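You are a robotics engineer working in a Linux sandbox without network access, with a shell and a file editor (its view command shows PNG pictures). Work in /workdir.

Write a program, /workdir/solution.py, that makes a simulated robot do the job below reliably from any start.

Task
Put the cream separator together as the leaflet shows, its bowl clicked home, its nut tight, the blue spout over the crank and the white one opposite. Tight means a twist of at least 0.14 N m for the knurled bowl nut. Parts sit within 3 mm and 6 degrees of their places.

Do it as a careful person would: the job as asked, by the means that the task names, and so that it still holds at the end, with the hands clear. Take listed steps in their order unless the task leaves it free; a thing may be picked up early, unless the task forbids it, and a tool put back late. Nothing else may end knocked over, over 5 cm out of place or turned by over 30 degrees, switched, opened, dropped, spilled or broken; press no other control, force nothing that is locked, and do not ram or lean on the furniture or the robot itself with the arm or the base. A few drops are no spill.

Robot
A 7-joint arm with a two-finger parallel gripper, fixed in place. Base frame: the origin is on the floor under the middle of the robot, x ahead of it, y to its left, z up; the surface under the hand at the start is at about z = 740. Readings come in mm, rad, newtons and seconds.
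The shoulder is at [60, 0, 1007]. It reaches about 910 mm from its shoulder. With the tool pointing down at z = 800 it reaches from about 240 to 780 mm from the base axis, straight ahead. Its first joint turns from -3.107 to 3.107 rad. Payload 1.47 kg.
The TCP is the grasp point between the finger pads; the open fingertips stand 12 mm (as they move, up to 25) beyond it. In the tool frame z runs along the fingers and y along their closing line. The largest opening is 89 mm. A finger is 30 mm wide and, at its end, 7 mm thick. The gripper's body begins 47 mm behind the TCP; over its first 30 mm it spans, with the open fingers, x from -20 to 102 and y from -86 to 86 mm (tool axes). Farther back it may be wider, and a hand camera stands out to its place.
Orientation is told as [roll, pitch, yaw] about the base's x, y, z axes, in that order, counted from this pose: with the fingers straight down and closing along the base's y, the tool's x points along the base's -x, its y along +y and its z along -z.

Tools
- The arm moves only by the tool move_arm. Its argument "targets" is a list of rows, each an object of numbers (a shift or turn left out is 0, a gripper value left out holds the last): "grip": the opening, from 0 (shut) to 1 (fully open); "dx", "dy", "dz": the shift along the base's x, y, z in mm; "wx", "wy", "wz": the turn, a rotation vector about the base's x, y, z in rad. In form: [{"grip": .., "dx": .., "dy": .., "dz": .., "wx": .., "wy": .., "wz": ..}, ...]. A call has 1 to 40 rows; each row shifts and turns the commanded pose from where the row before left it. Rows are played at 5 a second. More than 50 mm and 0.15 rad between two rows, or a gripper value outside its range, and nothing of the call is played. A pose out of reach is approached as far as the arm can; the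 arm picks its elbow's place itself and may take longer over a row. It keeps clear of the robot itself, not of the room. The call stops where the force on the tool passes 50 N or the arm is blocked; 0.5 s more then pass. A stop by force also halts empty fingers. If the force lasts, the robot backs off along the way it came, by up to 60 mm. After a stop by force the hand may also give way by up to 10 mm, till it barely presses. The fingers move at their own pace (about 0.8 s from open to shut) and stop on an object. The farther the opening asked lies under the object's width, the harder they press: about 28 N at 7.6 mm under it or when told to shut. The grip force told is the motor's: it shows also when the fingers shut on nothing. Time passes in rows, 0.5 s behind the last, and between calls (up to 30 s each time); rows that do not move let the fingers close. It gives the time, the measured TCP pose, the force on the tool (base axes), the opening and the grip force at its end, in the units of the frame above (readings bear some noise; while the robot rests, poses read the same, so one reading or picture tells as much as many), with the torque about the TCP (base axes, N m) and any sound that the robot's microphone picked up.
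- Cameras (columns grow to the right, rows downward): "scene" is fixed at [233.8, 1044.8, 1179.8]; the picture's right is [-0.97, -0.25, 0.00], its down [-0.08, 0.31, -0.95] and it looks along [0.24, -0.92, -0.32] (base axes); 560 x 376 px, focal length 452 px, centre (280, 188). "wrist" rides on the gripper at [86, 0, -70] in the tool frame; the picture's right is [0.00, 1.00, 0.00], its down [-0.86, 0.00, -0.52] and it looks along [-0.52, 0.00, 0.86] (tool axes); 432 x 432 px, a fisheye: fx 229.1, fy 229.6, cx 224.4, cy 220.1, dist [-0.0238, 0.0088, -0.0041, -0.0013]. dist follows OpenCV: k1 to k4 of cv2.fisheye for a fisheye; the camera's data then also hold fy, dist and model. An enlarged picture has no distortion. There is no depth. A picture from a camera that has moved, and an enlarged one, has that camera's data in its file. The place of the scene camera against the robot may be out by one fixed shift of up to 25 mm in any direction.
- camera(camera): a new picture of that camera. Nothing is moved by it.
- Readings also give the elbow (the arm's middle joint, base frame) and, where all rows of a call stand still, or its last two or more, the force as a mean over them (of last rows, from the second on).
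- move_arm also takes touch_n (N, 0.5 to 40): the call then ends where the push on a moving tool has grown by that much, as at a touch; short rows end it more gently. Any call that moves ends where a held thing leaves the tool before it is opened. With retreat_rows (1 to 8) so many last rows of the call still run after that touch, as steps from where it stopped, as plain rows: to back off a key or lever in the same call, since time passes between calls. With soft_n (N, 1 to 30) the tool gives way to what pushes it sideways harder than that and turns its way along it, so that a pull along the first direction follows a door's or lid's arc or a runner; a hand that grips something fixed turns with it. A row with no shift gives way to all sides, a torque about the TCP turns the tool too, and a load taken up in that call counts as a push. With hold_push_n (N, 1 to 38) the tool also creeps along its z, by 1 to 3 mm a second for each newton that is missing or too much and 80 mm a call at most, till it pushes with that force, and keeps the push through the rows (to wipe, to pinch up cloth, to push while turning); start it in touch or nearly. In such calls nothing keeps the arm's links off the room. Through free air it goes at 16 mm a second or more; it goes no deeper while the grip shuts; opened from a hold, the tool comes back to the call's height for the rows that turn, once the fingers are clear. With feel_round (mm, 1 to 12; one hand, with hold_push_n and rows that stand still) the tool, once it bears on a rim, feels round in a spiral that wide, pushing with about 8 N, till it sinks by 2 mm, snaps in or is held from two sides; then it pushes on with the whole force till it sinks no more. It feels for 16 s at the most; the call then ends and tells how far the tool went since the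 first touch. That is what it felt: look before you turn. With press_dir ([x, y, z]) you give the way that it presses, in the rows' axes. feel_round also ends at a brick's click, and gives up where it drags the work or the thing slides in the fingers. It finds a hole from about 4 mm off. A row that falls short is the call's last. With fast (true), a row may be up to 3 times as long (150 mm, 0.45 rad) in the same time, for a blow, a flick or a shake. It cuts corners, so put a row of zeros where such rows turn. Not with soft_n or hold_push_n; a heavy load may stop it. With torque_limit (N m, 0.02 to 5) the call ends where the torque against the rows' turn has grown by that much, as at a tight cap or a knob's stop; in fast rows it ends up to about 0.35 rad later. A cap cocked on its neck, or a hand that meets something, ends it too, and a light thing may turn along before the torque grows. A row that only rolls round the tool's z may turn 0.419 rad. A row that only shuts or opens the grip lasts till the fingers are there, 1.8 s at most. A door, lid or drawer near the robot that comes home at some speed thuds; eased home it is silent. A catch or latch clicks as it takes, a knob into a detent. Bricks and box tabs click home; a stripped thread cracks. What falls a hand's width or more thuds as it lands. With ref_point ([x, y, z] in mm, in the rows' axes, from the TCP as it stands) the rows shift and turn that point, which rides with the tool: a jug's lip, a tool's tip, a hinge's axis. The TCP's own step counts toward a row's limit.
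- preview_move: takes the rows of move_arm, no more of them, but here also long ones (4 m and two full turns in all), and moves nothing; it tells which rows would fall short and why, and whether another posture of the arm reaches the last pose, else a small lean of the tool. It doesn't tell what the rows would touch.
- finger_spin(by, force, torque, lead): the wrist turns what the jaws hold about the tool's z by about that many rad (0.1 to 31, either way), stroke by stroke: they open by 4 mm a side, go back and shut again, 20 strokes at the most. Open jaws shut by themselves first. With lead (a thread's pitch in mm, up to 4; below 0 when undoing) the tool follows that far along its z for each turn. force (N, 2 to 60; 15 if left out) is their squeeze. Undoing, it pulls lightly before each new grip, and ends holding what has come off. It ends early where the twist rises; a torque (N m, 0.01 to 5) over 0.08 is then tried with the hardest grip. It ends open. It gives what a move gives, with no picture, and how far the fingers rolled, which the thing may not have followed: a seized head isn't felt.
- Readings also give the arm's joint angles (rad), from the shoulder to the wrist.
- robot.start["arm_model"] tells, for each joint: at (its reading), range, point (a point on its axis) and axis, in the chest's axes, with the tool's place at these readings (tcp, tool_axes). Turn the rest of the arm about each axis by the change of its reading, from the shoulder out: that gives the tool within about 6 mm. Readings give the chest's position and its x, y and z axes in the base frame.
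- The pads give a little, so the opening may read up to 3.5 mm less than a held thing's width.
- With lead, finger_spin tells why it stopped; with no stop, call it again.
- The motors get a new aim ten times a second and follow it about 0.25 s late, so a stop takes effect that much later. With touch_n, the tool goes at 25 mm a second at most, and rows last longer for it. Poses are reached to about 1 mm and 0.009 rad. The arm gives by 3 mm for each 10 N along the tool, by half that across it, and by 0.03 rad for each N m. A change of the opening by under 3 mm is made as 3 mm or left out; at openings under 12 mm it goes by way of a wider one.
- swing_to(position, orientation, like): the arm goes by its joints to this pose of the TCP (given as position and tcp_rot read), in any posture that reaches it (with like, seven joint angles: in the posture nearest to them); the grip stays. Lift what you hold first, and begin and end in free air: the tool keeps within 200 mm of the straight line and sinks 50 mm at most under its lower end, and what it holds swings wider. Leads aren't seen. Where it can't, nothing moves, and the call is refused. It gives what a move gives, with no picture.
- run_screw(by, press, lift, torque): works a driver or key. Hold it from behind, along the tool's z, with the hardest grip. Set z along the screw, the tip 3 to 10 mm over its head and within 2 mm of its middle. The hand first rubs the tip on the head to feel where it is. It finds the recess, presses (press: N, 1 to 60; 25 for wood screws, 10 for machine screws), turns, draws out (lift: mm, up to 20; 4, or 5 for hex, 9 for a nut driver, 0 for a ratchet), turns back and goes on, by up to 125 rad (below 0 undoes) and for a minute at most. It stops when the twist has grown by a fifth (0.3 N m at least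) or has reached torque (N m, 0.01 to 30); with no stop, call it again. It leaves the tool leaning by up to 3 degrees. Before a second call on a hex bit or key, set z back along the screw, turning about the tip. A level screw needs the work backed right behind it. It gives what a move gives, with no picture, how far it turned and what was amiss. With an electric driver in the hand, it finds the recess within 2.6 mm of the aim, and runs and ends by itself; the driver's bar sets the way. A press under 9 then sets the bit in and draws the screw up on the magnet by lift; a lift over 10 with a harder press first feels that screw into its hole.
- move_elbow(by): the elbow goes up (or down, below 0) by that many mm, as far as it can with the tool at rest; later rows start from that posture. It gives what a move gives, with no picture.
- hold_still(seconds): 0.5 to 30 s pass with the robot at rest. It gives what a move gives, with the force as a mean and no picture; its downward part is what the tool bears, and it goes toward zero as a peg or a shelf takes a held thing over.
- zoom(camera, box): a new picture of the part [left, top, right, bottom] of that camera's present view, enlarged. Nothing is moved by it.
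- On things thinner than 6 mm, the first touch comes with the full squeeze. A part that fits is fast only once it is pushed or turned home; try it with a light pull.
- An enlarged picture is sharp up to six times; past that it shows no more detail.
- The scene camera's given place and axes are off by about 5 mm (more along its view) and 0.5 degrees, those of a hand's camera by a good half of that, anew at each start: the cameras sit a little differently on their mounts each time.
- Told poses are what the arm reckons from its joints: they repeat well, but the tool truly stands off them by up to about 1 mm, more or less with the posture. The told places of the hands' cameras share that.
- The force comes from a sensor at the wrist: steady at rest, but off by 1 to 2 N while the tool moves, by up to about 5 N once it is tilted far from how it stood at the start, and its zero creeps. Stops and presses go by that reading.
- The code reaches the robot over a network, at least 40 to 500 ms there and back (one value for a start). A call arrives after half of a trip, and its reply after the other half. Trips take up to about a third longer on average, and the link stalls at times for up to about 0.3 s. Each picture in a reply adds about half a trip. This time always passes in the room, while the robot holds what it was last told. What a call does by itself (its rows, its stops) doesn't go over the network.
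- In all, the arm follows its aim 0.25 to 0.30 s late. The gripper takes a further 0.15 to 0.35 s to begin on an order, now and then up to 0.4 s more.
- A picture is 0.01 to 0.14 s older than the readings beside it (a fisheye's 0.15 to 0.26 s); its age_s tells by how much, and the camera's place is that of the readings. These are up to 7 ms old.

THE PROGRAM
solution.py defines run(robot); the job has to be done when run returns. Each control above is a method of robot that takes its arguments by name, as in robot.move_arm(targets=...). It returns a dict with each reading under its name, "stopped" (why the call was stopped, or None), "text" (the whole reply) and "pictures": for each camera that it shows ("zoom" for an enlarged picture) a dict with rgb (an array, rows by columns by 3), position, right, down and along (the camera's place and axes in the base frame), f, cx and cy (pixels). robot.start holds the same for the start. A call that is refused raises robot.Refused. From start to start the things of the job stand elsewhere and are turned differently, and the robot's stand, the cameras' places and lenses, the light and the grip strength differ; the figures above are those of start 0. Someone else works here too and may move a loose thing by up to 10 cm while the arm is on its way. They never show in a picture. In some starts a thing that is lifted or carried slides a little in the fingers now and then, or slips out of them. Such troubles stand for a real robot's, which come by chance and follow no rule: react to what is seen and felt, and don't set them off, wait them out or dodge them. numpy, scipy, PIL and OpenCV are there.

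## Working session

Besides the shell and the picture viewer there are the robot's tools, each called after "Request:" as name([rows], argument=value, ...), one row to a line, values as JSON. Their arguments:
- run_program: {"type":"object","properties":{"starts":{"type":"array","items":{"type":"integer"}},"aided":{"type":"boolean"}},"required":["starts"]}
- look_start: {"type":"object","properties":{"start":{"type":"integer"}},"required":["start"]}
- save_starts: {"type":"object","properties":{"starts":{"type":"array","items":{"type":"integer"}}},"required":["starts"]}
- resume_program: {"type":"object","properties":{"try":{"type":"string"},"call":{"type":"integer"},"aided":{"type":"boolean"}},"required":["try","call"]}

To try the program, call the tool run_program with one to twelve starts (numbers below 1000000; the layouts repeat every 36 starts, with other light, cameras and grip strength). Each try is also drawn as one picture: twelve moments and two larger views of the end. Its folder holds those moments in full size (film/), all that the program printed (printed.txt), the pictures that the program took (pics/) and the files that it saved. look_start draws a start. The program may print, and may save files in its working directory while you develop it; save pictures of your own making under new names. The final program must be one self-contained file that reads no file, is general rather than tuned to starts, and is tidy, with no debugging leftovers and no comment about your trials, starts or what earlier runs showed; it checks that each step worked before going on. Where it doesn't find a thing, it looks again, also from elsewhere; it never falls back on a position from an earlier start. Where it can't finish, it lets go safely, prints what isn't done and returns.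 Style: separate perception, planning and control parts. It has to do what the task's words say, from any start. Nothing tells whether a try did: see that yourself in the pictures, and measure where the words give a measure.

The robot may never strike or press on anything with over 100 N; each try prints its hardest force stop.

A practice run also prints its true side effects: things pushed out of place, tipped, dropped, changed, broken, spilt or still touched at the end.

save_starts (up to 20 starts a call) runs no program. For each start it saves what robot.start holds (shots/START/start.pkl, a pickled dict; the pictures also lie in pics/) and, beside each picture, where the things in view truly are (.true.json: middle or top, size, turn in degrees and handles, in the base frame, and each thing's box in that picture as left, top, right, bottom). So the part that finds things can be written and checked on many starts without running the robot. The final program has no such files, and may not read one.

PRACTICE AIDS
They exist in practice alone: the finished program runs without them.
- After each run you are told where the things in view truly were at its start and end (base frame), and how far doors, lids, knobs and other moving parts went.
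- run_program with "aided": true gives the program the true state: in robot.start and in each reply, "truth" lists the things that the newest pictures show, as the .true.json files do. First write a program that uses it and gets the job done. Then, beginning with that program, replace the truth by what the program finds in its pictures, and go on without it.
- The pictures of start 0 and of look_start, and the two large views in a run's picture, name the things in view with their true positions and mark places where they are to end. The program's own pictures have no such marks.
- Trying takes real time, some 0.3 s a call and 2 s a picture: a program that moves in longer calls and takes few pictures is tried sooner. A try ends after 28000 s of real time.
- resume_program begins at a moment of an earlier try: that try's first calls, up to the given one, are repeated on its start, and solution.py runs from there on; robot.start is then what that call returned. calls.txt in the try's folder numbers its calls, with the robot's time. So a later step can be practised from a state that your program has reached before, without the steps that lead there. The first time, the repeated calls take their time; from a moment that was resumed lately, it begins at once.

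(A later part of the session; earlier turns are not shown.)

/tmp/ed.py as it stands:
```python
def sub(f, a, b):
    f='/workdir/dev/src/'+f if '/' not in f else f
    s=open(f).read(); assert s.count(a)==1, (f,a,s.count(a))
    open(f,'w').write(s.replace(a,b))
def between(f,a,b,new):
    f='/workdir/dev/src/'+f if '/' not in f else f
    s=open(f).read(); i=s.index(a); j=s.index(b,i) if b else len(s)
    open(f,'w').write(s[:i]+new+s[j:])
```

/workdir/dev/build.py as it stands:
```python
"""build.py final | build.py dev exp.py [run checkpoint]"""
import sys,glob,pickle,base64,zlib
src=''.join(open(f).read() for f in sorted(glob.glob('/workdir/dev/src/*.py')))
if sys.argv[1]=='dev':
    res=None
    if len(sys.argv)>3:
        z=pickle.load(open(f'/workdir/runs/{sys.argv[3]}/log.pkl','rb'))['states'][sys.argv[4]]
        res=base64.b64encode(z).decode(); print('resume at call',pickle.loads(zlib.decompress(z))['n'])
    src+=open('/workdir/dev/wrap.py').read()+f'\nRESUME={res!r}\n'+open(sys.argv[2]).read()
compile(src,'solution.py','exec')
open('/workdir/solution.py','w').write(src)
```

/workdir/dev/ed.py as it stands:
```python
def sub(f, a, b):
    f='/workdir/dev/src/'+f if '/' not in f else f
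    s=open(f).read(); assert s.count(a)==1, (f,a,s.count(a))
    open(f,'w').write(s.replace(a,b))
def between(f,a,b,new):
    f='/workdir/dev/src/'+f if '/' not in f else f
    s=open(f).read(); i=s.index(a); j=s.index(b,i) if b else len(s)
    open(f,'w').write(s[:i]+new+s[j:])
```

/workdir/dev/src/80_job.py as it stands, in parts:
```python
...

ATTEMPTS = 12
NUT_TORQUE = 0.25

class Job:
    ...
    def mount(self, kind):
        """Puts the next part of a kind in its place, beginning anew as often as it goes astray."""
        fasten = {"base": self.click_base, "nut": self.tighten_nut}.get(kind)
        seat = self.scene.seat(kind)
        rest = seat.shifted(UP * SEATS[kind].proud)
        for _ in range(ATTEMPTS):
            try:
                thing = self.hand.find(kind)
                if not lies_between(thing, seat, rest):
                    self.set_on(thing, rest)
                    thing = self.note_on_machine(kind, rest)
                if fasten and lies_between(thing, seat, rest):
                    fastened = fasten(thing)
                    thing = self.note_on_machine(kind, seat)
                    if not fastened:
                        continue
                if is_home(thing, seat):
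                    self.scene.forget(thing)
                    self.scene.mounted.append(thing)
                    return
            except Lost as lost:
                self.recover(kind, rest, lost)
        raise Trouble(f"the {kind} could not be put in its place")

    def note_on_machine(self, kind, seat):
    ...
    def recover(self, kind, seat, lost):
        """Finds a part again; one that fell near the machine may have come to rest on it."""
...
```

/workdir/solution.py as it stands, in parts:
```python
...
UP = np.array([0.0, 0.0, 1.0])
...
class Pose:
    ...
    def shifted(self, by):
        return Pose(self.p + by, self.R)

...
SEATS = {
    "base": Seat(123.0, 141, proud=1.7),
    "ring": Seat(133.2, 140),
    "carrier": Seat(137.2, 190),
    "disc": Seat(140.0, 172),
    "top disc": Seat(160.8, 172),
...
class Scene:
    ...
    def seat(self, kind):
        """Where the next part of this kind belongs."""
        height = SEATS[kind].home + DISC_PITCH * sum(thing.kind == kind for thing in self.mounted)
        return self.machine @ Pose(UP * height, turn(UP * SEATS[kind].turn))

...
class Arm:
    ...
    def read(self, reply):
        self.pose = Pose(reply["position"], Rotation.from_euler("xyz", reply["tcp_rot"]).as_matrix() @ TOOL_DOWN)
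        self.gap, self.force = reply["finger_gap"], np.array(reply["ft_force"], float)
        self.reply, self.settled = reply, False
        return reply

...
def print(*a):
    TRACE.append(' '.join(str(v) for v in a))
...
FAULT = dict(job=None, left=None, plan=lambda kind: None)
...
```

Request:
run_program(starts=[26,62,63,64,65,66,67,76,77,78])

```text
start 26: the program ran to its end; ended at 2126 s after 1103 calls; force stops 0; side effects: none; picture: runs/077_start26/film.png
truly, at the start (base frame, mm): bowl ring middle [456.0, 205.0, 753.0], turned -110.0 degrees; disc carrier middle [743.0, -51.0, 762.0], turned 25.0 degrees; separator disc middle [609.0, 449.0, 771.0], turned -84.0 degrees; separator disc middle [617.0, 380.0, 771.0], turned -84.0 degrees; separator disc middle [625.0, 310.0, 771.0], turned -84.0 degrees; separator disc middle [632.0, 240.0, 771.0], turned -84.0 degrees; separator disc middle [693.0, 458.0, 771.0], turned -84.0 degrees; separator disc middle [700.0, 389.0, 771.0], turned -84.0 degrees; separator disc middle [708.0, 319.0, 771.0], turned -84.0 degrees; top disc middle [716.0, 250.0, 777.0], turned -84.0 degrees; bowl hood middle [424.0, 76.0, 768.0], turned -3.0 degrees; skim milk spout middle [589.0, -229.0, 764.0], turned 94.0 degrees; cream spout middle [473.0, -456.0, 756.0], turned -77.0 degrees; float chamber middle [762.0, -246.0, 763.0], turned 84.0 degrees; milk float middle [748.0, 55.0, 750.0], turned 62.0 degrees; milk tank middle [677.0, -475.0, 784.0], turned -47.0 degrees
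truly, at the end (base frame, mm): bowl ring middle [630.0, -1.0, 874.0], turned -179.0 degrees; bowl hood middle [629.0, 0.0, 904.0], turned -15.0 degrees; skim milk spout middle [646.0, -229.0, 764.0], turned 121.0 degrees; cream spout middle [473.0, -456.0, 756.0], turned -77.0 degrees; float chamber middle [762.0, -246.0, 763.0], turned 84.0 degrees; milk float middle [748.0, 55.0, 750.0], turned 62.0 degrees; milk tank middle [677.0, -475.0, 784.0], turned -47.0 degrees; tap plug middle [724.0, 180.0, 804.0], turned -84.0 degrees; bowl bottom middle [630.0, 0.0, 904.0], turned -16.0 degrees; knurled bowl nut middle [630.0, 0.0, 940.0], turned 63.0 degrees; disc holder middle [666.0, 315.0, 760.0], turned -84.0 degrees; ring holder middle [454.0, 205.0, 747.0], turned -111.0 degrees
! LOST white spout [ 538.6 -217.8 1048.4] ['set_on', 'lower_onto', 'bring_over', 'travel', 'follow', 'check_hold'] call 444
! LOST white spout [ 627. -199.  740.] ['set_on', 'pick_up', 'hover_over', 'see'] call 453
! LOST white spout [ 617.23 -187.65  728.56] ['set_on', 'pick_up', 'hover_over', 'see'] call 524
! LOST white spout [ 629.16 -200.32  737.62] ['set_on', 'pick_up', 'reach_round'] call 595
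! LOST white spout [ 628.45 -200.28  740.  ] ['set_on', 'pick_up', 'hover_over', 'see'] call 630
! LOST white spout [ 627.78 -199.16  736.3 ] ['set_on', 'pick_up', 'reach_round'] call 700
! LOST white spout [ 627.54 -199.12  736.1 ] ['set_on', 'pick_up', 'reach_round', 'see'] call 734
! LOST white spout [ 628.48 -199.69  736.81] ['set_on', 'pick_up', 'reach_round', 'see'] call 805
! LOST white spout [ 628.4  -198.89  736.54] ['set_on', 'pick_up', 'reach_round'] call 876
! LOST white spout [ 628.52 -199.2   736.54] ['set_on', 'pick_up', 'reach_round', 'see'] call 910
! LOST white spout [ 628.08 -198.86  736.48] ['set_on', 'pick_up', 'reach_round', 'see'] call 980
! LOST white spout [ 628.39 -204.05  743.01] ['set_on', 'pick_up', 'hover_over', 'see'] call 1046
! FAILED white spout <run_path>.Trouble: the white spout could not be put in its place call 1103

start 62: the program ran to its end; ended at 1081 s after 627 calls; force stops 0; side effects: none; picture: runs/077_start62/film.png
truly, at the start (base frame, mm): bowl ring middle [456.0, 205.0, 753.0], turned -110.0 degrees; disc carrier middle [743.0, -51.0, 762.0], turned 25.0 degrees; separator disc middle [609.0, 449.0, 771.0], turned -84.0 degrees; separator disc middle [617.0, 380.0, 771.0], turned -84.0 degrees; separator disc middle [625.0, 310.0, 771.0], turned -84.0 degrees; separator disc middle [632.0, 240.0, 771.0], turned -84.0 degrees; separator disc middle [693.0, 458.0, 771.0], turned -84.0 degrees; separator disc middle [700.0, 389.0, 771.0], turned -84.0 degrees; separator disc middle [708.0, 319.0, 771.0], turned -84.0 degrees; top disc middle [716.0, 250.0, 777.0], turned -84.0 degrees; bowl hood middle [424.0, 76.0, 768.0], turned -3.0 degrees; skim milk spout middle [589.0, -229.0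, 764.0], turned 94.0 degrees; cream spout middle [473.0, -456.0, 756.0], turned -77.0 degrees; float chamber middle [762.0, -246.0, 763.0], turned 84.0 degrees; milk float middle [748.0, 55.0, 750.0], turned 62.0 degrees; milk tank middle [677.0, -475.0, 784.0], turned -47.0 degrees
truly, at the end (base frame, mm): skim milk spout middle [631.0, 34.0, 892.0], turned -90.0 degrees; cream spout middle [631.0, -35.0, 922.0], turned -90.0 degrees; float chamber middle [630.0, 0.0, 955.0], turned 158.0 degrees; milk tank middle [630.0, 0.0, 1015.0], turned -12.0 degrees; tap plug middle [630.0, 0.0, 1035.0], turned -56.0 degrees
! SLID ring d [-0.14 -0.84 -0.75] w [ 3.99 -0.02  0.  ] share 0.92 world [442.09 212.27 811.3 ] tilt 13.0 yaw 0.9
! LOST disc [ 640.4   38.  1004. ] ['set_on', 'lower_onto', 'bring_over', 'travel', 'follow', 'check_hold'] call 219
! OFF disc [ 0.22 -0.71 -3.11] tilt 0.0 yaw -0.0 share 0.75
! OFF disc [ 0.13 -0.48 -2.86] tilt 0.2 yaw -0.0 share 0.71
! SLID disc d [ 0.17 -2.83  0.41] w [ 1.04 -0.63 -0.87] share 0.92 world [662.83 129.31 807.23] tilt 22.9 yaw 2.5
! SLID chamber d [-0.17 -0.08  7.04] w [-0.22 -0.11 -0.  ] share 0.89 world [630.26  -0.3  955.79] tilt 0.3 yaw 76.7
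! SLID tank d [0.2  0.23 4.42] w [-0.1   0.1  -0.01] share 0.75 world [630.51   0.55 981.22] tilt 0.2 yaw 35.0
! done

start 63: the program ran to its end; ended at 1299 s after 608 calls; force stops 0; side effects: none; picture: runs/077_start63/film.png
truly, at the start (base frame, mm): bowl ring middle [461.0, 175.0, 753.0], turned -88.0 degrees; disc carrier middle [787.0, 50.0, 762.0], turned -132.0 degrees; separator disc middle [611.0, 386.0, 771.0], turned -91.0 degrees; separator disc middle [609.0, 316.0, 771.0], turned -91.0 degrees; separator disc middle [608.0, 246.0, 771.0], turned -91.0 degrees; separator disc middle [606.0, 176.0, 771.0], turned -91.0 degrees; separator disc middle [695.0, 384.0, 771.0], turned -91.0 degrees; separator disc middle [693.0, 314.0, 771.0], turned -91.0 degrees; separator disc middle [692.0, 244.0, 771.0], turned -91.0 degrees; top disc middle [690.0, 174.0, 777.0], turned -91.0 degrees; bowl hood middle [847.0, 176.0, 768.0], turned -113.0 degrees; skim milk spout middle [526.0, -280.0, 764.0], turned -175.0 degrees; cream spout middle [476.0, -469.0, 756.0], turned -78.0 degrees; float chamber middle [746.0, -298.0, 763.0], turned -163.0 degrees; milk float middle [487.0, -96.0, 750.0], turned -63.0 degrees; milk tank middle [665.0, -491.0, 784.0], turned 7.0 degrees
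truly, at the end (base frame, mm): skim milk spout middle [629.0, -65.0, 892.0], turned -88.0 degrees; cream spout middle [630.0, -135.0, 922.0], turned -89.0 degrees; float chamber middle [630.0, -100.0, 955.0], turned -78.0 degrees; milk tank middle [630.0, -100.0, 1015.0], turned 33.0 degrees; tap plug middle [629.0, -99.0, 1035.0], turned -111.0 degrees
! SLID ring d [-0.76 -0.84 -0.86] w [ 3.14 -0.05  0.02] share 0.92 world [445.88 174.94 811.63] tilt 13.8 yaw 0.1
! SLID white spout d [-2.04  1.5   0.66] w [-0.51 -0.08  0.  ] share 0.80 world [ 488.83 -284.56  798.91] tilt 0.6 yaw 5.1
! done

start 64: the program ran to its end; ended at 1211 s after 598 calls; force stops 0; side effects: none; picture: runs/077_start64/film.png
truly, at the start (base frame, mm): bowl ring middle [355.0, 214.0, 753.0], turned -83.0 degrees; disc carrier middle [652.0, -63.0, 762.0], turned -172.0 degrees; separator disc middle [507.0, 407.0, 771.0], turned -80.0 degrees; separator disc middle [519.0, 338.0, 771.0], turned -80.0 degrees; separator disc middle [532.0, 269.0, 771.0], turned -80.0 degrees; separator disc middle [544.0, 200.0, 771.0], turned -80.0 degrees; separator disc middle [589.0, 422.0, 771.0], turned -80.0 degrees; separator disc middle [602.0, 353.0, 771.0], turned -80.0 degrees; separator disc middle [614.0, 284.0, 771.0], turned -80.0 degrees; top disc middle [627.0, 215.0, 777.0], turned -80.0 degrees; bowl hood middle [346.0, 495.0, 768.0], turned 20.0 degrees; skim milk spout middle [418.0, -223.0, 764.0], turned 107.0 degrees; cream spout middle [406.0, -496.0, 756.0], turned 44.0 degrees; float chamber middle [601.0, -267.0, 763.0], turned -134.0 degrees; milk float middle [385.0, -20.0, 750.0], turned -132.0 degrees; milk tank middle [629.0, -498.0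, 784.0], turned -15.0 degrees
truly, at the end (base frame, mm): skim milk spout middle [530.0, -16.0, 892.0], turned -90.0 degrees; cream spout middle [531.0, -84.0, 922.0], turned -88.0 degrees; float chamber middle [531.0, -50.0, 955.0], turned -113.0 degrees; milk tank middle [530.0, -50.0, 1015.0], turned 48.0 degrees; tap plug middle [529.0, -50.0, 1035.0], turned -100.0 degrees
! LOST hood [346.03 495.3  740.  ] ['set_on', 'pick_up', 'reach_round', 'see'] call 368
! done

start 65: the program ran to its end; ended at 1272 s after 640 calls; force stops 0; side effects: none; picture: runs/077_start65/film.png
truly, at the start (base frame, mm): bowl ring middle [407.0, 218.0, 753.0], turned -82.0 degrees; disc carrier middle [519.0, 99.0, 774.0], turned 115.0 degrees; separator disc middle [553.0, 395.0, 771.0], turned -90.0 degrees; separator disc middle [553.0, 325.0, 771.0], turned -90.0 degrees; separator disc middle [553.0, 255.0, 771.0], turned -90.0 degrees; separator disc middle [553.0, 185.0, 771.0], turned -90.0 degrees; separator disc middle [637.0, 395.0, 771.0], turned -90.0 degrees; separator disc middle [637.0, 325.0, 771.0], turned -90.0 degrees; separator disc middle [637.0, 255.0, 771.0], turned -90.0 degrees; top disc middle [637.0, 185.0, 777.0], turned -90.0 degrees; bowl hood middle [403.0, 381.0, 768.0], turned -37.0 degrees; skim milk spout middle [462.0, -261.0, 764.0], turned -34.0 degrees; cream spout middle [427.0, -499.0, 756.0], turned 85.0 degrees; float chamber middle [440.0, -51.0, 763.0], turned 130.0 degrees; milk float middle [670.0, -165.0, 750.0], turned 61.0 degrees; milk tank middle [607.0, -468.0, 784.0], turned -100.0 degrees
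truly, at the end (base frame, mm): skim milk spout middle [580.0, -16.0, 892.0], turned -90.0 degrees; cream spout middle [580.0, -84.0, 922.0], turned -91.0 degrees; float chamber middle [580.0, -50.0, 955.0], turned 160.0 degrees; milk tank middle [580.0, -50.0, 1015.0], turned -50.0 degrees; tap plug middle [580.0, -50.0, 1035.0], turned 30.0 degrees
! SLID nut d [-0.65 -0.1  -0.24] w [ 2.05 -2.2   1.34] share 0.59 world [726.81 485.28 799.54] tilt 3.3 yaw 0.2
! LOST white spout [ 490.35 -280.33  740.  ] ['set_on', 'pick_up', 'reach_round', 'see'] call 470
! done

start 66: the program ran to its end; ended at 1156 s after 631 calls; force stops 0; side effects: none; picture: runs/077_start66/film.png
truly, at the start (base frame, mm): bowl ring middle [413.0, 249.0, 753.0], turned -104.0 degrees; disc carrier middle [742.0, 307.0, 762.0], turned -167.0 degrees; separator disc middle [538.0, 405.0, 771.0], turned -87.0 degrees; separator disc middle [541.0, 336.0, 771.0], turned -87.0 degrees; separator disc middle [545.0, 266.0, 771.0], turned -87.0 degrees; separator disc middle [548.0, 196.0, 771.0], turned -87.0 degrees; separator disc middle [622.0, 409.0, 771.0], turned -87.0 degrees; separator disc middle [625.0, 339.0, 771.0], turned -87.0 degrees; separator disc middle [628.0, 270.0, 771.0], turned -87.0 degrees; top disc middle [632.0, 200.0, 777.0], turned -87.0 degrees; bowl hood middle [430.0, 108.0, 768.0], turned 49.0 degrees; skim milk spout middle [461.0, -215.0, 764.0], turned -85.0 degrees; cream spout middle [468.0, -562.0, 756.0], turned -66.0 degrees; float chamber middle [637.0, -217.0, 763.0], turned -50.0 degrees; milk float middle [778.0, 138.0, 750.0], turned 70.0 degrees; milk tank middle [673.0, -405.0, 784.0], turned -91.0 degrees
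truly, at the end (base frame, mm): skim milk spout middle [581.0, -16.0, 892.0], turned -90.0 degrees; cream spout middle [580.0, -84.0, 922.0], turned -90.0 degrees; float chamber middle [580.0, -50.0, 955.0], turned -6.0 degrees; milk tank middle [580.0, -50.0, 1015.0], turned -37.0 degrees; tap plug middle [580.0, -50.0, 1035.0], turned 31.0 degrees
! LOST nut [ 458.1  286.8 1011. ] ['set_on', 'lower_onto', 'bring_over', 'travel', 'follow', 'check_hold'] call 399
! LOST white spout [ 488.  -298.5  864. ] ['set_on', 'pick_up', 'shift', 'move', 'check_hold'] call 468
! done

start 67: the program ran to its end; ended at 2741 s after 1299 calls; force stops 0; side effects: none; picture: runs/077_start67/film.png
truly, at the start (base frame, mm): bowl ring middle [295.0, 386.0, 753.0], turned -85.0 degrees; disc carrier middle [643.0, 445.0, 762.0], turned 104.0 degrees; separator disc middle [441.0, 508.0, 771.0], turned -85.0 degrees; separator disc middle [447.0, 439.0, 771.0], turned -85.0 degrees; separator disc middle [453.0, 369.0, 771.0], turned -85.0 degrees; separator disc middle [459.0, 299.0, 771.0], turned -85.0 degrees; separator disc middle [524.0, 516.0, 771.0], turned -85.0 degrees; separator disc middle [530.0, 446.0, 771.0], turned -85.0 degrees; separator disc middle [536.0, 376.0, 771.0], turned -85.0 degrees; top disc middle [543.0, 307.0, 777.0], turned -85.0 degrees; bowl hood middle [321.0, 498.0, 768.0], turned -25.0 degrees; skim milk spout middle [371.0, -165.0, 764.0], turned 178.0 degrees; cream spout middle [331.0, -389.0, 756.0], turned 132.0 degrees; float chamber middle [589.0, -98.0, 763.0], turned 104.0 degrees; milk float middle [619.0, 88.0, 750.0], turned 73.0 degrees; milk tank middle [558.0, -350.0, 784.0], turned 15.0 degrees
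truly, at the end (base frame, mm): skim milk spout middle [481.0, 133.0, 892.0], turned -90.0 degrees; cream spout middle [482.0, 66.0, 922.0], turned -90.0 degrees; float chamber middle [481.0, 100.0, 955.0], turned 126.0 degrees; milk tank middle [480.0, 100.0, 1015.0], turned 66.0 degrees; disc holder middle [495.0, 373.0, 760.0], turned -85.0 degrees; ring holder middle [293.0, 386.0, 747.0], turned -85.0 degrees
over', 'sink_to', 'shift', 'move', 'check_hold'] call 611
! OFF plug [-2.79  1.73 -0.78] tilt 15.7 yaw -0.0 share 0.38
! OFF plug [-0.93  3.95 -9.15] tilt 11.3 yaw -0.7 share 0.38
! LOST plug [533.4   31.82 738.93] ['set_on', 'pick_up', 'hover_over', 'go_over'] call 646
! OFF plug [-7.74  9.07  1.79] tilt 10.9 yaw -0.1 share 0.39
! OFF plug [ 2.68  4.48 16.49] tilt 13.8 yaw -0.5 share 0.32
! LOST plug [533.46  32.1  737.73] ['set_on', 'pick_up', 'hover_over', 'go_over'] call 680
! OFF plug [-5.08 -3.49 14.85] tilt 14.1 yaw 0.8 share 0.40
! OFF plug [ 1.82  8.26 14.89] tilt 11.7 yaw -0.6 share 0.34
! LOST plug [434.1  154.19 747.28] ['set_on', 'pick_up', 'hover_over', 'go_over'] call 741
! OFF plug [0. 0. 0.] tilt 0.0 yaw 0.0 share 0.00
! OFF plug [-3.3   5.6  -2.12] tilt 10.0 yaw -0.7 share 0.44
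! LOST plug [533.59 165.64 741.51] ['set_on', 'pick_up', 'hover_over', 'go_over'] call 803
! OFF plug [0. 0. 0.] tilt 0.0 yaw 0.0 share 0.00
! OFF plug [ 1.69  6.38 -2.76] tilt 10.1 yaw -0.5 share 0.37
! LOST plug [536.02  93.86 829.81] ['set_on', 'pick_up', 'hover_over', 'go_over'] call 865
! OFF plug [0. 0. 0.] tilt 0.0 yaw 0.0 share 0.00
! OFF plug [1.44 4.09 1.31] tilt 12.6 yaw -0.6 share 0.34
! LOST plug [439.56 174.42 779.66] ['set_on', 'pick_up', 'hover_over', 'go_over'] call 927
! OFF plug [0. 0. 0.] tilt 0.0 yaw 0.0 share 0.00
! OFF plug [-4.06  3.73 -4.24] tilt 15.1 yaw -1.3 share 0.35
! LOST plug [531.87  75.66 830.84] ['set_on', 'pick_up', 'hover_over', 'go_over'] call 989
! OFF plug [0. 0. 0.] tilt 0.0 yaw 0.0 share 0.00
! OFF plug [3.91 6.31 8.15] tilt 5.0 yaw 0.0 share 0.33
! LOST plug [545.09 116.92 809.78] ['set_on', 'pick_up', 'hover_over', 'go_over'] call 1051
! OFF plug [0. 0. 0.] tilt 0.0 yaw 0.0 share 0.00
! OFF plug [-1.4   4.22 -1.92] tilt 12.4 yaw -0.8 share 0.35
! LOST plug [469.19 179.48 832.43] ['set_on', 'pick_up', 'hover_over', 'go_over'] call 1113
! OFF plug [0. 0. 0.] tilt 0.0 yaw 0.0 share 0.00
! OFF plug [ 0.54  7.74 -5.79] tilt 8.0 yaw -0.5 share 0.37
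! LOST plug [528.4  163.97 737.95] ['set_on', 'pick_up', 'hover_over', 'go_over'] call 1175
! OFF plug [0. 0. 0.] tilt 0.0 yaw 0.0 share 0.00
! OFF plug [-0.16  8.93 -1.96] tilt 7.6 yaw -0.3 share 0.43
! LOST plug [533.42  31.8  739.47] ['set_on', 'pick_up', 'hover_over', 'go_over'] call 1237
! OFF plug [0. 0. 0.] tilt 0.0 yaw 0.0 share 0.00
! OFF plug [ 1.61  4.65 -1.37] tilt 11.3 yaw -0.6 share 0.36
! FAILED plug <run_path>.Trouble: the plug could not be put in its place call 1299

start 76: the program ran to its end; ended at 1481 s after 769 calls; force stops 0; side effects: none; picture: runs/077_start76/film.png
truly, at the start (base frame, mm): bowl ring middle [430.0, 210.0, 753.0], turned -90.0 degrees; disc carrier middle [764.0, 251.0, 762.0], turned -52.0 degrees; separator disc middle [540.0, 371.0, 771.0], turned -88.0 degrees; separator disc middle [542.0, 301.0, 771.0], turned -88.0 degrees; separator disc middle [545.0, 231.0, 771.0], turned -88.0 degrees; separator disc middle [547.0, 161.0, 771.0], turned -88.0 degrees; separator disc middle [624.0, 374.0, 771.0], turned -88.0 degrees; separator disc middle [626.0, 304.0, 771.0], turned -88.0 degrees; separator disc middle [629.0, 234.0, 771.0], turned -88.0 degrees; top disc middle [631.0, 164.0, 777.0], turned -88.0 degrees; bowl hood middle [424.0, 313.0, 768.0], turned -35.0 degrees; skim milk spout middle [448.0, -72.0, 764.0], turned 113.0 degrees; cream spout middle [613.0, -309.0, 756.0], turned -9.0 degrees; float chamber middle [699.0, -44.0, 763.0], turned -54.0 degrees; milk float middle [765.0, 125.0, 750.0], turned -88.0 degrees; milk tank middle [752.0, -518.0, 784.0], turned -89.0 degrees
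truly, at the end (base frame, mm): skim milk spout middle [579.0, -16.0, 892.0], turned -90.0 degrees; cream spout middle [580.0, -84.0, 922.0], turned -90.0 degrees; float chamber middle [579.0, -50.0, 955.0], turned 29.0 degrees; milk tank middle [828.0, -577.0, 784.0], turned -89.0 degrees; tap plug middle [633.0, 94.0, 804.0], turned -88.0 degrees; ring holder middle [426.0, 211.0, 747.0], turned -89.0 degrees; disc holder middle [587.0, 233.0, 760.0], turned -88.0 degrees
! LOST tank [ 751.93 -517.23  740.  ] ['set_on', 'pick_up', 'reach_round', 'see'] call 535
! LOST tank [ 827. -576.  740.] ['set_on', 'pick_up', 'hover_over', 'go_over'] call 545
! LOST tank [ 827. -575.  740.] ['set_on', 'pick_up', 'hover_over', 'go_over'] call 601
! LOST tank [821.28 426.85 764.36] ['set_on', 'pick_up', 'hover_over', 'go_over'] call 657
! LOST tank [ 827. -576.  740.] ['set_on', 'pick_up', 'hover_over', 'go_over'] call 713
! FAILED tank <run_path>.Trouble: the tank is not to be seen where the hand can get at it call 769

start 77: the program ran to its end; ended at 1127 s after 606 calls; force stops 0; side effects: none; picture: runs/077_start77/film.png
truly, at the start (base frame, mm): bowl ring middle [430.0, 257.0, 753.0], turned -121.0 degrees; disc carrier middle [587.0, 193.0, 768.0], turned -30.0 degrees; separator disc middle [561.0, 535.0, 771.0], turned -89.0 degrees; separator disc middle [562.0, 465.0, 771.0], turned -89.0 degrees; separator disc middle [564.0, 395.0, 771.0], turned -89.0 degrees; separator disc middle [565.0, 325.0, 771.0], turned -89.0 degrees; separator disc middle [645.0, 536.0, 771.0], turned -89.0 degrees; separator disc middle [646.0, 466.0, 771.0], turned -89.0 degrees; separator disc middle [648.0, 396.0, 771.0], turned -89.0 degrees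; top disc middle [649.0, 326.0, 777.0], turned -89.0 degrees; bowl hood middle [403.0, 453.0, 768.0], turned 71.0 degrees; skim milk spout middle [437.0, -147.0, 764.0], turned -137.0 degrees; cream spout middle [381.0, -366.0, 756.0], turned -3.0 degrees; float chamber middle [676.0, 4.0, 763.0], turned -166.0 degrees; milk float middle [851.0, 298.0, 750.0], turned 30.0 degrees; milk tank middle [659.0, -427.0, 784.0], turned 91.0 degrees
truly, at the end (base frame, mm): skim milk spout middle [530.0, 85.0, 892.0], turned -90.0 degrees; cream spout middle [529.0, 15.0, 922.0], turned -91.0 degrees; float chamber middle [530.0, 50.0, 955.0], turned -118.0 degrees; milk tank middle [530.0, 50.0, 1015.0], turned 103.0 degrees; tap plug middle [530.0, 50.0, 1035.0], turned -108.0 degrees; separator crank middle [530.0, -42.0, 774.0], turned to 0.0 degrees (shut 0.0, open 360.0)
truly, parts that move: separator crank turns from 0 (shut) to 360 (open) degrees: 0 at the start, 0 to 0 on the way, 0 at the end
! SLID disc d [ 0.2  -0.04 -2.28] w [ 3.7  -0.43  0.12] share 0.90 world [530.38  50.15 963.39] tilt 3.7 yaw -46.1
! LOST nut [419.52 555.83 740.  ] ['set_on', 'pick_up', 'reach_round', 'see'] call 389
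! SLID tank d [ 0.58 -2.12 -1.62] w [-0.29  0.03  0.  ] share 0.79 world [ 660.22 -426.89  801.73] tilt 0.6 yaw 0.1
! done

start 78: the program ran to its end; ended at 1067 s after 611 calls; force stops 0; side effects: none; picture: runs/077_start78/film.png
truly, at the start (base frame, mm): bowl ring middle [423.0, 259.0, 753.0], turned -91.0 degrees; disc carrier middle [502.0, 47.0, 770.0], turned -159.0 degrees; separator disc middle [533.0, 379.0, 771.0], turned -91.0 degrees; separator disc middle [533.0, 309.0, 771.0], turned -91.0 degrees; separator disc middle [532.0, 239.0, 771.0], turned -91.0 degrees; separator disc middle [531.0, 169.0, 771.0], turned -91.0 degrees; separator disc middle [617.0, 378.0, 771.0], turned -91.0 degrees; separator disc middle [617.0, 308.0, 771.0], turned -91.0 degrees; separator disc middle [616.0, 238.0, 771.0], turned -91.0 degrees; top disc middle [615.0, 168.0, 777.0], turned -91.0 degrees; bowl hood middle [493.0, 507.0, 768.0], turned -51.0 degrees; skim milk spout middle [463.0, -224.0, 764.0], turned 172.0 degrees; cream spout middle [434.0, -417.0, 756.0], turned 51.0 degrees; float chamber middle [683.0, -262.0, 763.0], turned 167.0 degrees; milk float middle [718.0, -52.0, 750.0], turned 142.0 degrees; milk tank middle [662.0, -496.0, 784.0], turned 133.0 degrees
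truly, at the end (base frame, mm): skim milk spout middle [582.0, -16.0, 892.0], turned -90.0 degrees; cream spout middle [581.0, -84.0, 922.0], turned -90.0 degrees; float chamber middle [580.0, -50.0, 955.0], turned -176.0 degrees; milk tank middle [580.0, -50.0, 1015.0], turned -150.0 degrees; tap plug middle [580.0, -50.0, 1035.0], turned -43.0 degrees
! SLID plug d [-1.23 -2.33 -0.4 ] w [ 1.91 -0.59 -0.33] share 0.93 world [612.27 101.6  812.08] tilt 2.3 yaw 0.2
! OFF plug [-1.83  0.05 -3.36] tilt 1.7 yaw 0.0 share 0.85
! done
```

```bash
cd /workdir && python3 dev/build.py final; for d in runs/075_* runs/077_*; do echo $d first $(stat -c %y $d/solution.py | cut -c12-19) pic0 $(stat -c %y $d/pics/$(ls $d/pics | head -1) | cut -c12-19) end $(stat -c %y $d/printed.txt | cut -c12-19); done; grep -E "^(SEE|SURVEY|GRASP|! LOST)|stopped" runs/077_start26/trace.txt | sed -n '/call 444/,$p' | cut -c1-210 | head -24; echo; grep -E "^(SEE|SURVEY|GRASP|! LOST)" runs/077_start76/trace.txt | tail -18 | cut -c1-200; echo; grep -B8 -A3 "call 611" runs/077_start67/trace.txt | cut -c1-230
python3 - <<'E'
import cv2,glob
a=cv2.imread('/workdir/runs/077_start26/film.png')[600:]
b=cv2.imread('/workdir/runs/077_start67/film.png')[600:]
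cv2.imwrite('/tmp/m.png',cv2.vconcat([a,b]))
E
```

```text
runs/075_start26 first 14:59:37 pic0 00:00:00 end 15:08:55
runs/075_start27 first 14:59:35 pic0 00:00:00 end 15:20:29
runs/075_start28 first 14:59:19 pic0 00:00:00 end 15:20:43
runs/075_start29 first 14:59:21 pic0 00:00:00 end 15:25:34
runs/075_start30 first 14:59:21 pic0 00:00:00 end 15:19:32
runs/075_start31 first 14:59:20 pic0 00:00:00 end 15:21:47
runs/077_start26 first 15:33:19 pic0 00:00:00 end 16:13:46
runs/077_start62 first 15:33:39 pic0 00:00:00 end 15:56:46
runs/077_start63 first 15:33:54 pic0 00:00:00 end 16:03:04
runs/077_start64 first 15:33:39 pic0 00:00:00 end 15:56:48
runs/077_start65 first 15:33:37 pic0 00:00:00 end 16:03:09
runs/077_start66 first 15:33:21 pic0 00:00:00 end 15:57:17
runs/077_start67 first 15:33:35 pic0 00:00:00 end 18:07:33
runs/077_start76 first 15:33:20 pic0 00:00:00 end 16:04:14
runs/077_start77 first 15:33:18 pic0 00:00:00 end 15:56:53
runs/077_start78 first 15:33:53 pic0 00:00:00 end 16:00:34
! LOST white spout [ 538.6 -217.8 1048.4] ['set_on', 'lower_onto', 'bring_over', 'travel', 'follow', 'check_hold'] call 444
SURVEY {'white spout': 1} -> white spout [ 627 -199    0] t0 0.30
GRASP white spout Grasp heading -0.59 (out -0.34) tip 0.00 side -1
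SEE white spout [ 628.39 -200.14  740.  ] tilt 0.0 yaw -59.5 moved [ 1.39 -1.14  0.  ] share 0.52
! LOST white spout [ 627. -199.  740.] ['set_on', 'pick_up', 'hover_over', 'see'] call 453
SURVEY {'white spout': 1} -> white spout [ 612 -201   16] t18 0.22
SURVEY {'white spout': 1} -> white spout [ 612 -200   15] t17 0.19
SURVEY {'white spout': 1} -> white spout [ 611 -198   15] t18 0.19
GRASP white spout Grasp heading -0.35 (out -0.35) tip 0.00 side -1
SEE white spout [ 617.23 -187.65  728.56] tilt 0.3 yaw -52.5 moved [  5.78  10.59 -26.11] share 0.59
GRASP white spout Grasp heading -0.58 (out -0.33) tip 0.00 side -1
SEE white spout [ 625.31 -190.61  728.56] tilt 0.3 yaw -52.5 moved [ 8.08 -2.96  0.  ] share 0.53
! LOST white spout [ 617.23 -187.65  728.56] ['set_on', 'pick_up', 'hover_over', 'see'] call 524
SURVEY {'white spout': 1} -> white spout [ 637 -187   14] t19 0.17
SURVEY {'white spout': 1} -> white spout [ 615 -211   17] t18 0.18
GRASP white spout Grasp heading -0.61 (out -0.36) tip 0.00 side -1
SEE white spout [ 629.03 -199.72  736.69] tilt 1.8 yaw -59.5 moved [ 14.    11.54 -20.74] share 0.61
GRASP white spout Grasp heading -1.09 (out -0.34) tip 0.00 side 1
SEE white spout [ 629.16 -200.32  737.62] tilt 1.8 yaw -56.5 moved [ 0.13 -0.6   0.94] share 0.60
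 #593 move_ {'touch_n': 4, 'd': [0.5, -0.4, -20.9]} t1183 [676.5, -173.8, 813.5] F [-0.1, -0.4, 2.6] T [0.08, 0.04, -0.02] gap 12.9 0.3 stopped in row 5: TOUCH
SEE white spout [ 628.35 -198.94  736.49] tilt 0.7 yaw -57.5 moved [-0.81  1.38 -1.13] share 0.57
! LOST white spout [ 629.16 -200.32  737.62] ['set_on', 'pick_up', 'reach_round'] call 595
SURVEY {} -> 
GRASP white spout Grasp heading -1.34 (out -0.34) tip 0.00 side -1

! LOST tank [ 751.93 -517.23  740.  ] ['set_on', 'pick_up', 'reach_round', 'see'] call 535
SURVEY {'tank': 1} -> tank [ 827 -576    0] t0 0.25
GRASP tank None
! LOST tank [ 827. -576.  740.] ['set_on', 'pick_up', 'hover_over', 'go_over'] call 545
SURVEY {'tank': 1} -> tank [ 776 -213   22] t37 0.17
SURVEY {'tank': 1} -> tank [ 827 -575    0] t0 0.20
GRASP tank None
! LOST tank [ 827. -575.  740.] ['set_on', 'pick_up', 'hover_over', 'go_over'] call 601
SURVEY {'tank': 1} -> tank [ 771 -214   22] t37 0.17
SURVEY {'tank': 1} -> tank [821 427  24] t36 0.17
GRASP tank None
! LOST tank [821.28 426.85 764.36] ['set_on', 'pick_up', 'hover_over', 'go_over'] call 657
SURVEY {'tank': 1} -> tank [ 778 -213   23] t36 0.18
SURVEY {'tank': 1} -> tank [ 827 -576    0] t0 0.14
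GRASP tank None
! LOST tank [ 827. -576.  740.] ['set_on', 'pick_up', 'hover_over', 'go_over'] call 713
SURVEY {'tank': 1} -> tank [ 772 -214   23] t37 0.17
SURVEY {'tank': 1} -> 

HELD plug d [-0.95 -0.31 -0.09] w [ 0.08 -0.22 -0.01] share 0.94 world [548.3  237.6  812.48] tilt 0.2 yaw -0.0
 #606 move_ {'d': [0.0, 0.0, 211.8]} t1099 [546.9, 237.3, 1135.8] F [0.5, 1.0, -0.4] T [-0.13, 0.07, 0.02] gap 22.0 28.1 
 #607 move_ {'d': [-73.4, -35.7, 70.6]} t1100 [473.6, 200.8, 1205.9] F [0.0, 0.4, 0.0] T [-0.05, -0.03, 0.0] gap 22.0 27.7 
 #608 swing {} t1102 [478.5, 99.6, 1205.5] F [0.0, 0.7, -0.3] T [-0.09, -0.02, 0.02] gap 22.0 28.1 
 #609 move_ {'d': [0.0, 0.0, -20.0]} t1102 [478.5, 100.4, 1185.4] F [0.0, 0.2, 0.2] T [-0.01, -0.04, 0.01] gap 22.0 27.5 
 #610 picture 163
HELD plug d [-0.24  0.34  0.11] w [-0.24 -0.03  0.03] share 0.87 world [ 480.43  100.17 1074.14] tilt 0.2 yaw -12.8
 #611 move_ {'touch_n': 3, 'd': [0.0, 0.0, -64.5]} t1106 [479.1, 99.7, 1132.8] F [0.2, 0.4, 0.5] T [-0.03, 0.0, 0.02] gap 0.0 22.1 stopped in row 11: the held thing left the tool; the commanded pose is now the measured one
! LOST plug [ 479.1   99.7 1132.8] ['set_on', 'lower_onto', 'bring_over', 'sink_to', 'shift', 'move', 'check_hold'] call 611
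 #612 move_ {'d': [0.0, 0.0, 50.0]} t1107 [479.0, 99.6, 1182.2] F [0.4, 0.7, -0.4] T [-0.07, 0.05, 0.01] gap 0.0 22.8 
 #613 picture 164
! OFF plug [-2.79  1.73 -0.78] tilt 15.7 yaw -0.0 share 0.38
```

View /tmp/m.png

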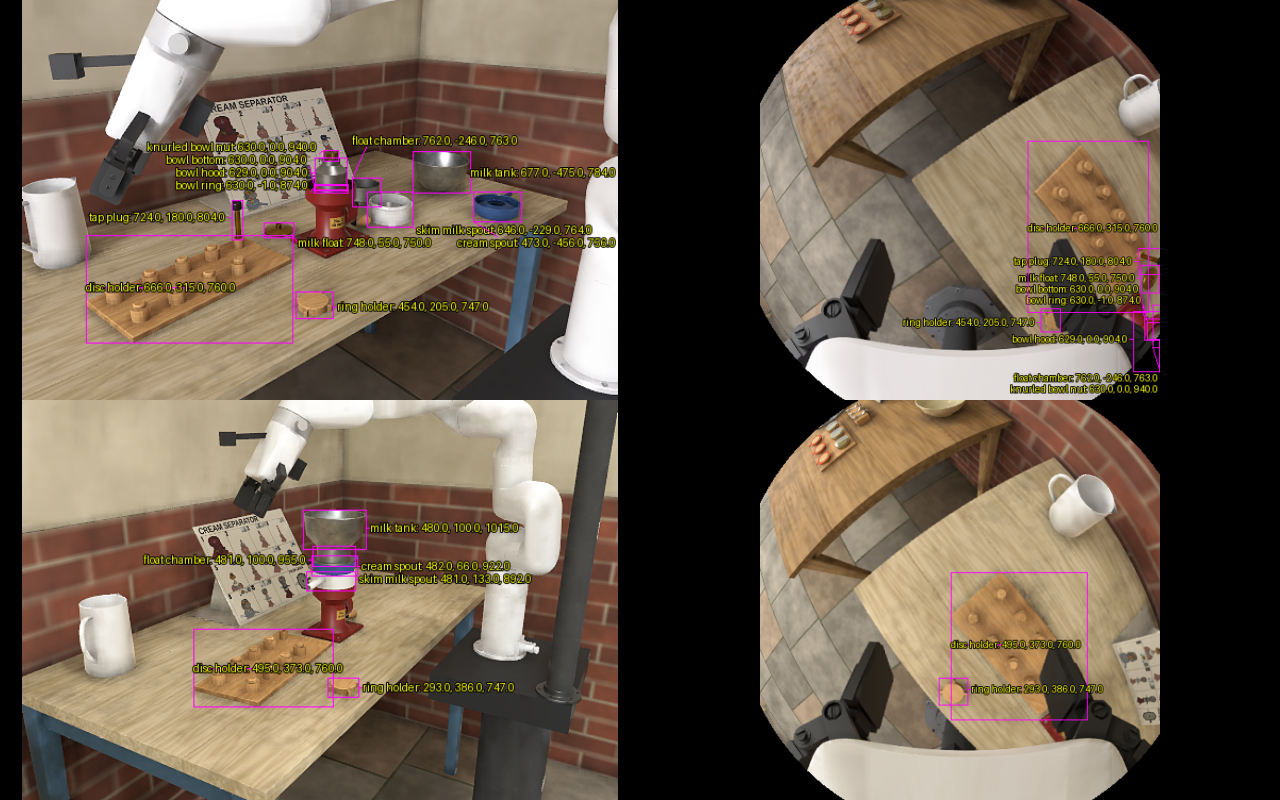

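```bash
cd /workdir && python3 - <<'E'
exec(open('/workdir/dev/ed.py').read())
sub('80_job.py','''ATTEMPTS = 12
''','''# A part is given up after so many attempts, or once it has taken so many seconds of computing.
ATTEMPTS, PATIENCE = 12, 330.0
''')
sub('80_job.py','''        """Puts the next part of a kind in its place, beginning anew as often as it goes astray."""''','''        """Puts the next part of a kind in its place, beginning anew when it goes astray."""''')
sub('80_job.py','''        rest = seat.shifted(UP * SEATS[kind].proud)
        for _ in range(ATTEMPTS):''','''        rest, begun = seat.shifted(UP * SEATS[kind].proud), time.process_time()
        for _ in range(ATTEMPTS):''')
sub('80_job.py','''            except Lost as lost:
                self.recover(kind, rest, lost)''','''            except Lost as lost:
                if time.process_time() - begun > PATIENCE:
                    break
                self.recover(kind, rest, lost)''')
E
python3 dev/build.py final && python3 -c "import solution; print(solution.PATIENCE, solution.run)" && sed -n '/def mount(self/,/def note_on/p' solution.py; grep -c "FAULT\|pickle" solution.py; rm -rf __pycache__
```

```text
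330.0 <function run at 0x7fdac79632e0>
    def mount(self, kind):
        """Puts the next part of a kind in its place, beginning anew when it goes astray."""
        fasten = {"base": self.click_base, "nut": self.tighten_nut}.get(kind)
        seat = self.scene.seat(kind)
        rest, begun = seat.shifted(UP * SEATS[kind].proud), time.process_time()
        for _ in range(ATTEMPTS):
            try:
                thing = self.hand.find(kind)
                if not lies_between(thing, seat, rest):
                    self.set_on(thing, rest)
                    thing = self.note_on_machine(kind, rest)
                if fasten and lies_between(thing, seat, rest):
                    fastened = fasten(thing)
                    thing = self.note_on_machine(kind, seat)
                    if not fastened:
                        continue
                if is_home(thing, seat):
                    self.scene.forget(thing)
                    self.scene.mounted.append(thing)
                    return
            except Lost as lost:
                if time.process_time() - begun > PATIENCE:
                    break
                self.recover(kind, rest, lost)
        raise Trouble(f"the {kind} could not be put in its place")

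    def note_on_machine(self, kind, seat):
0
```

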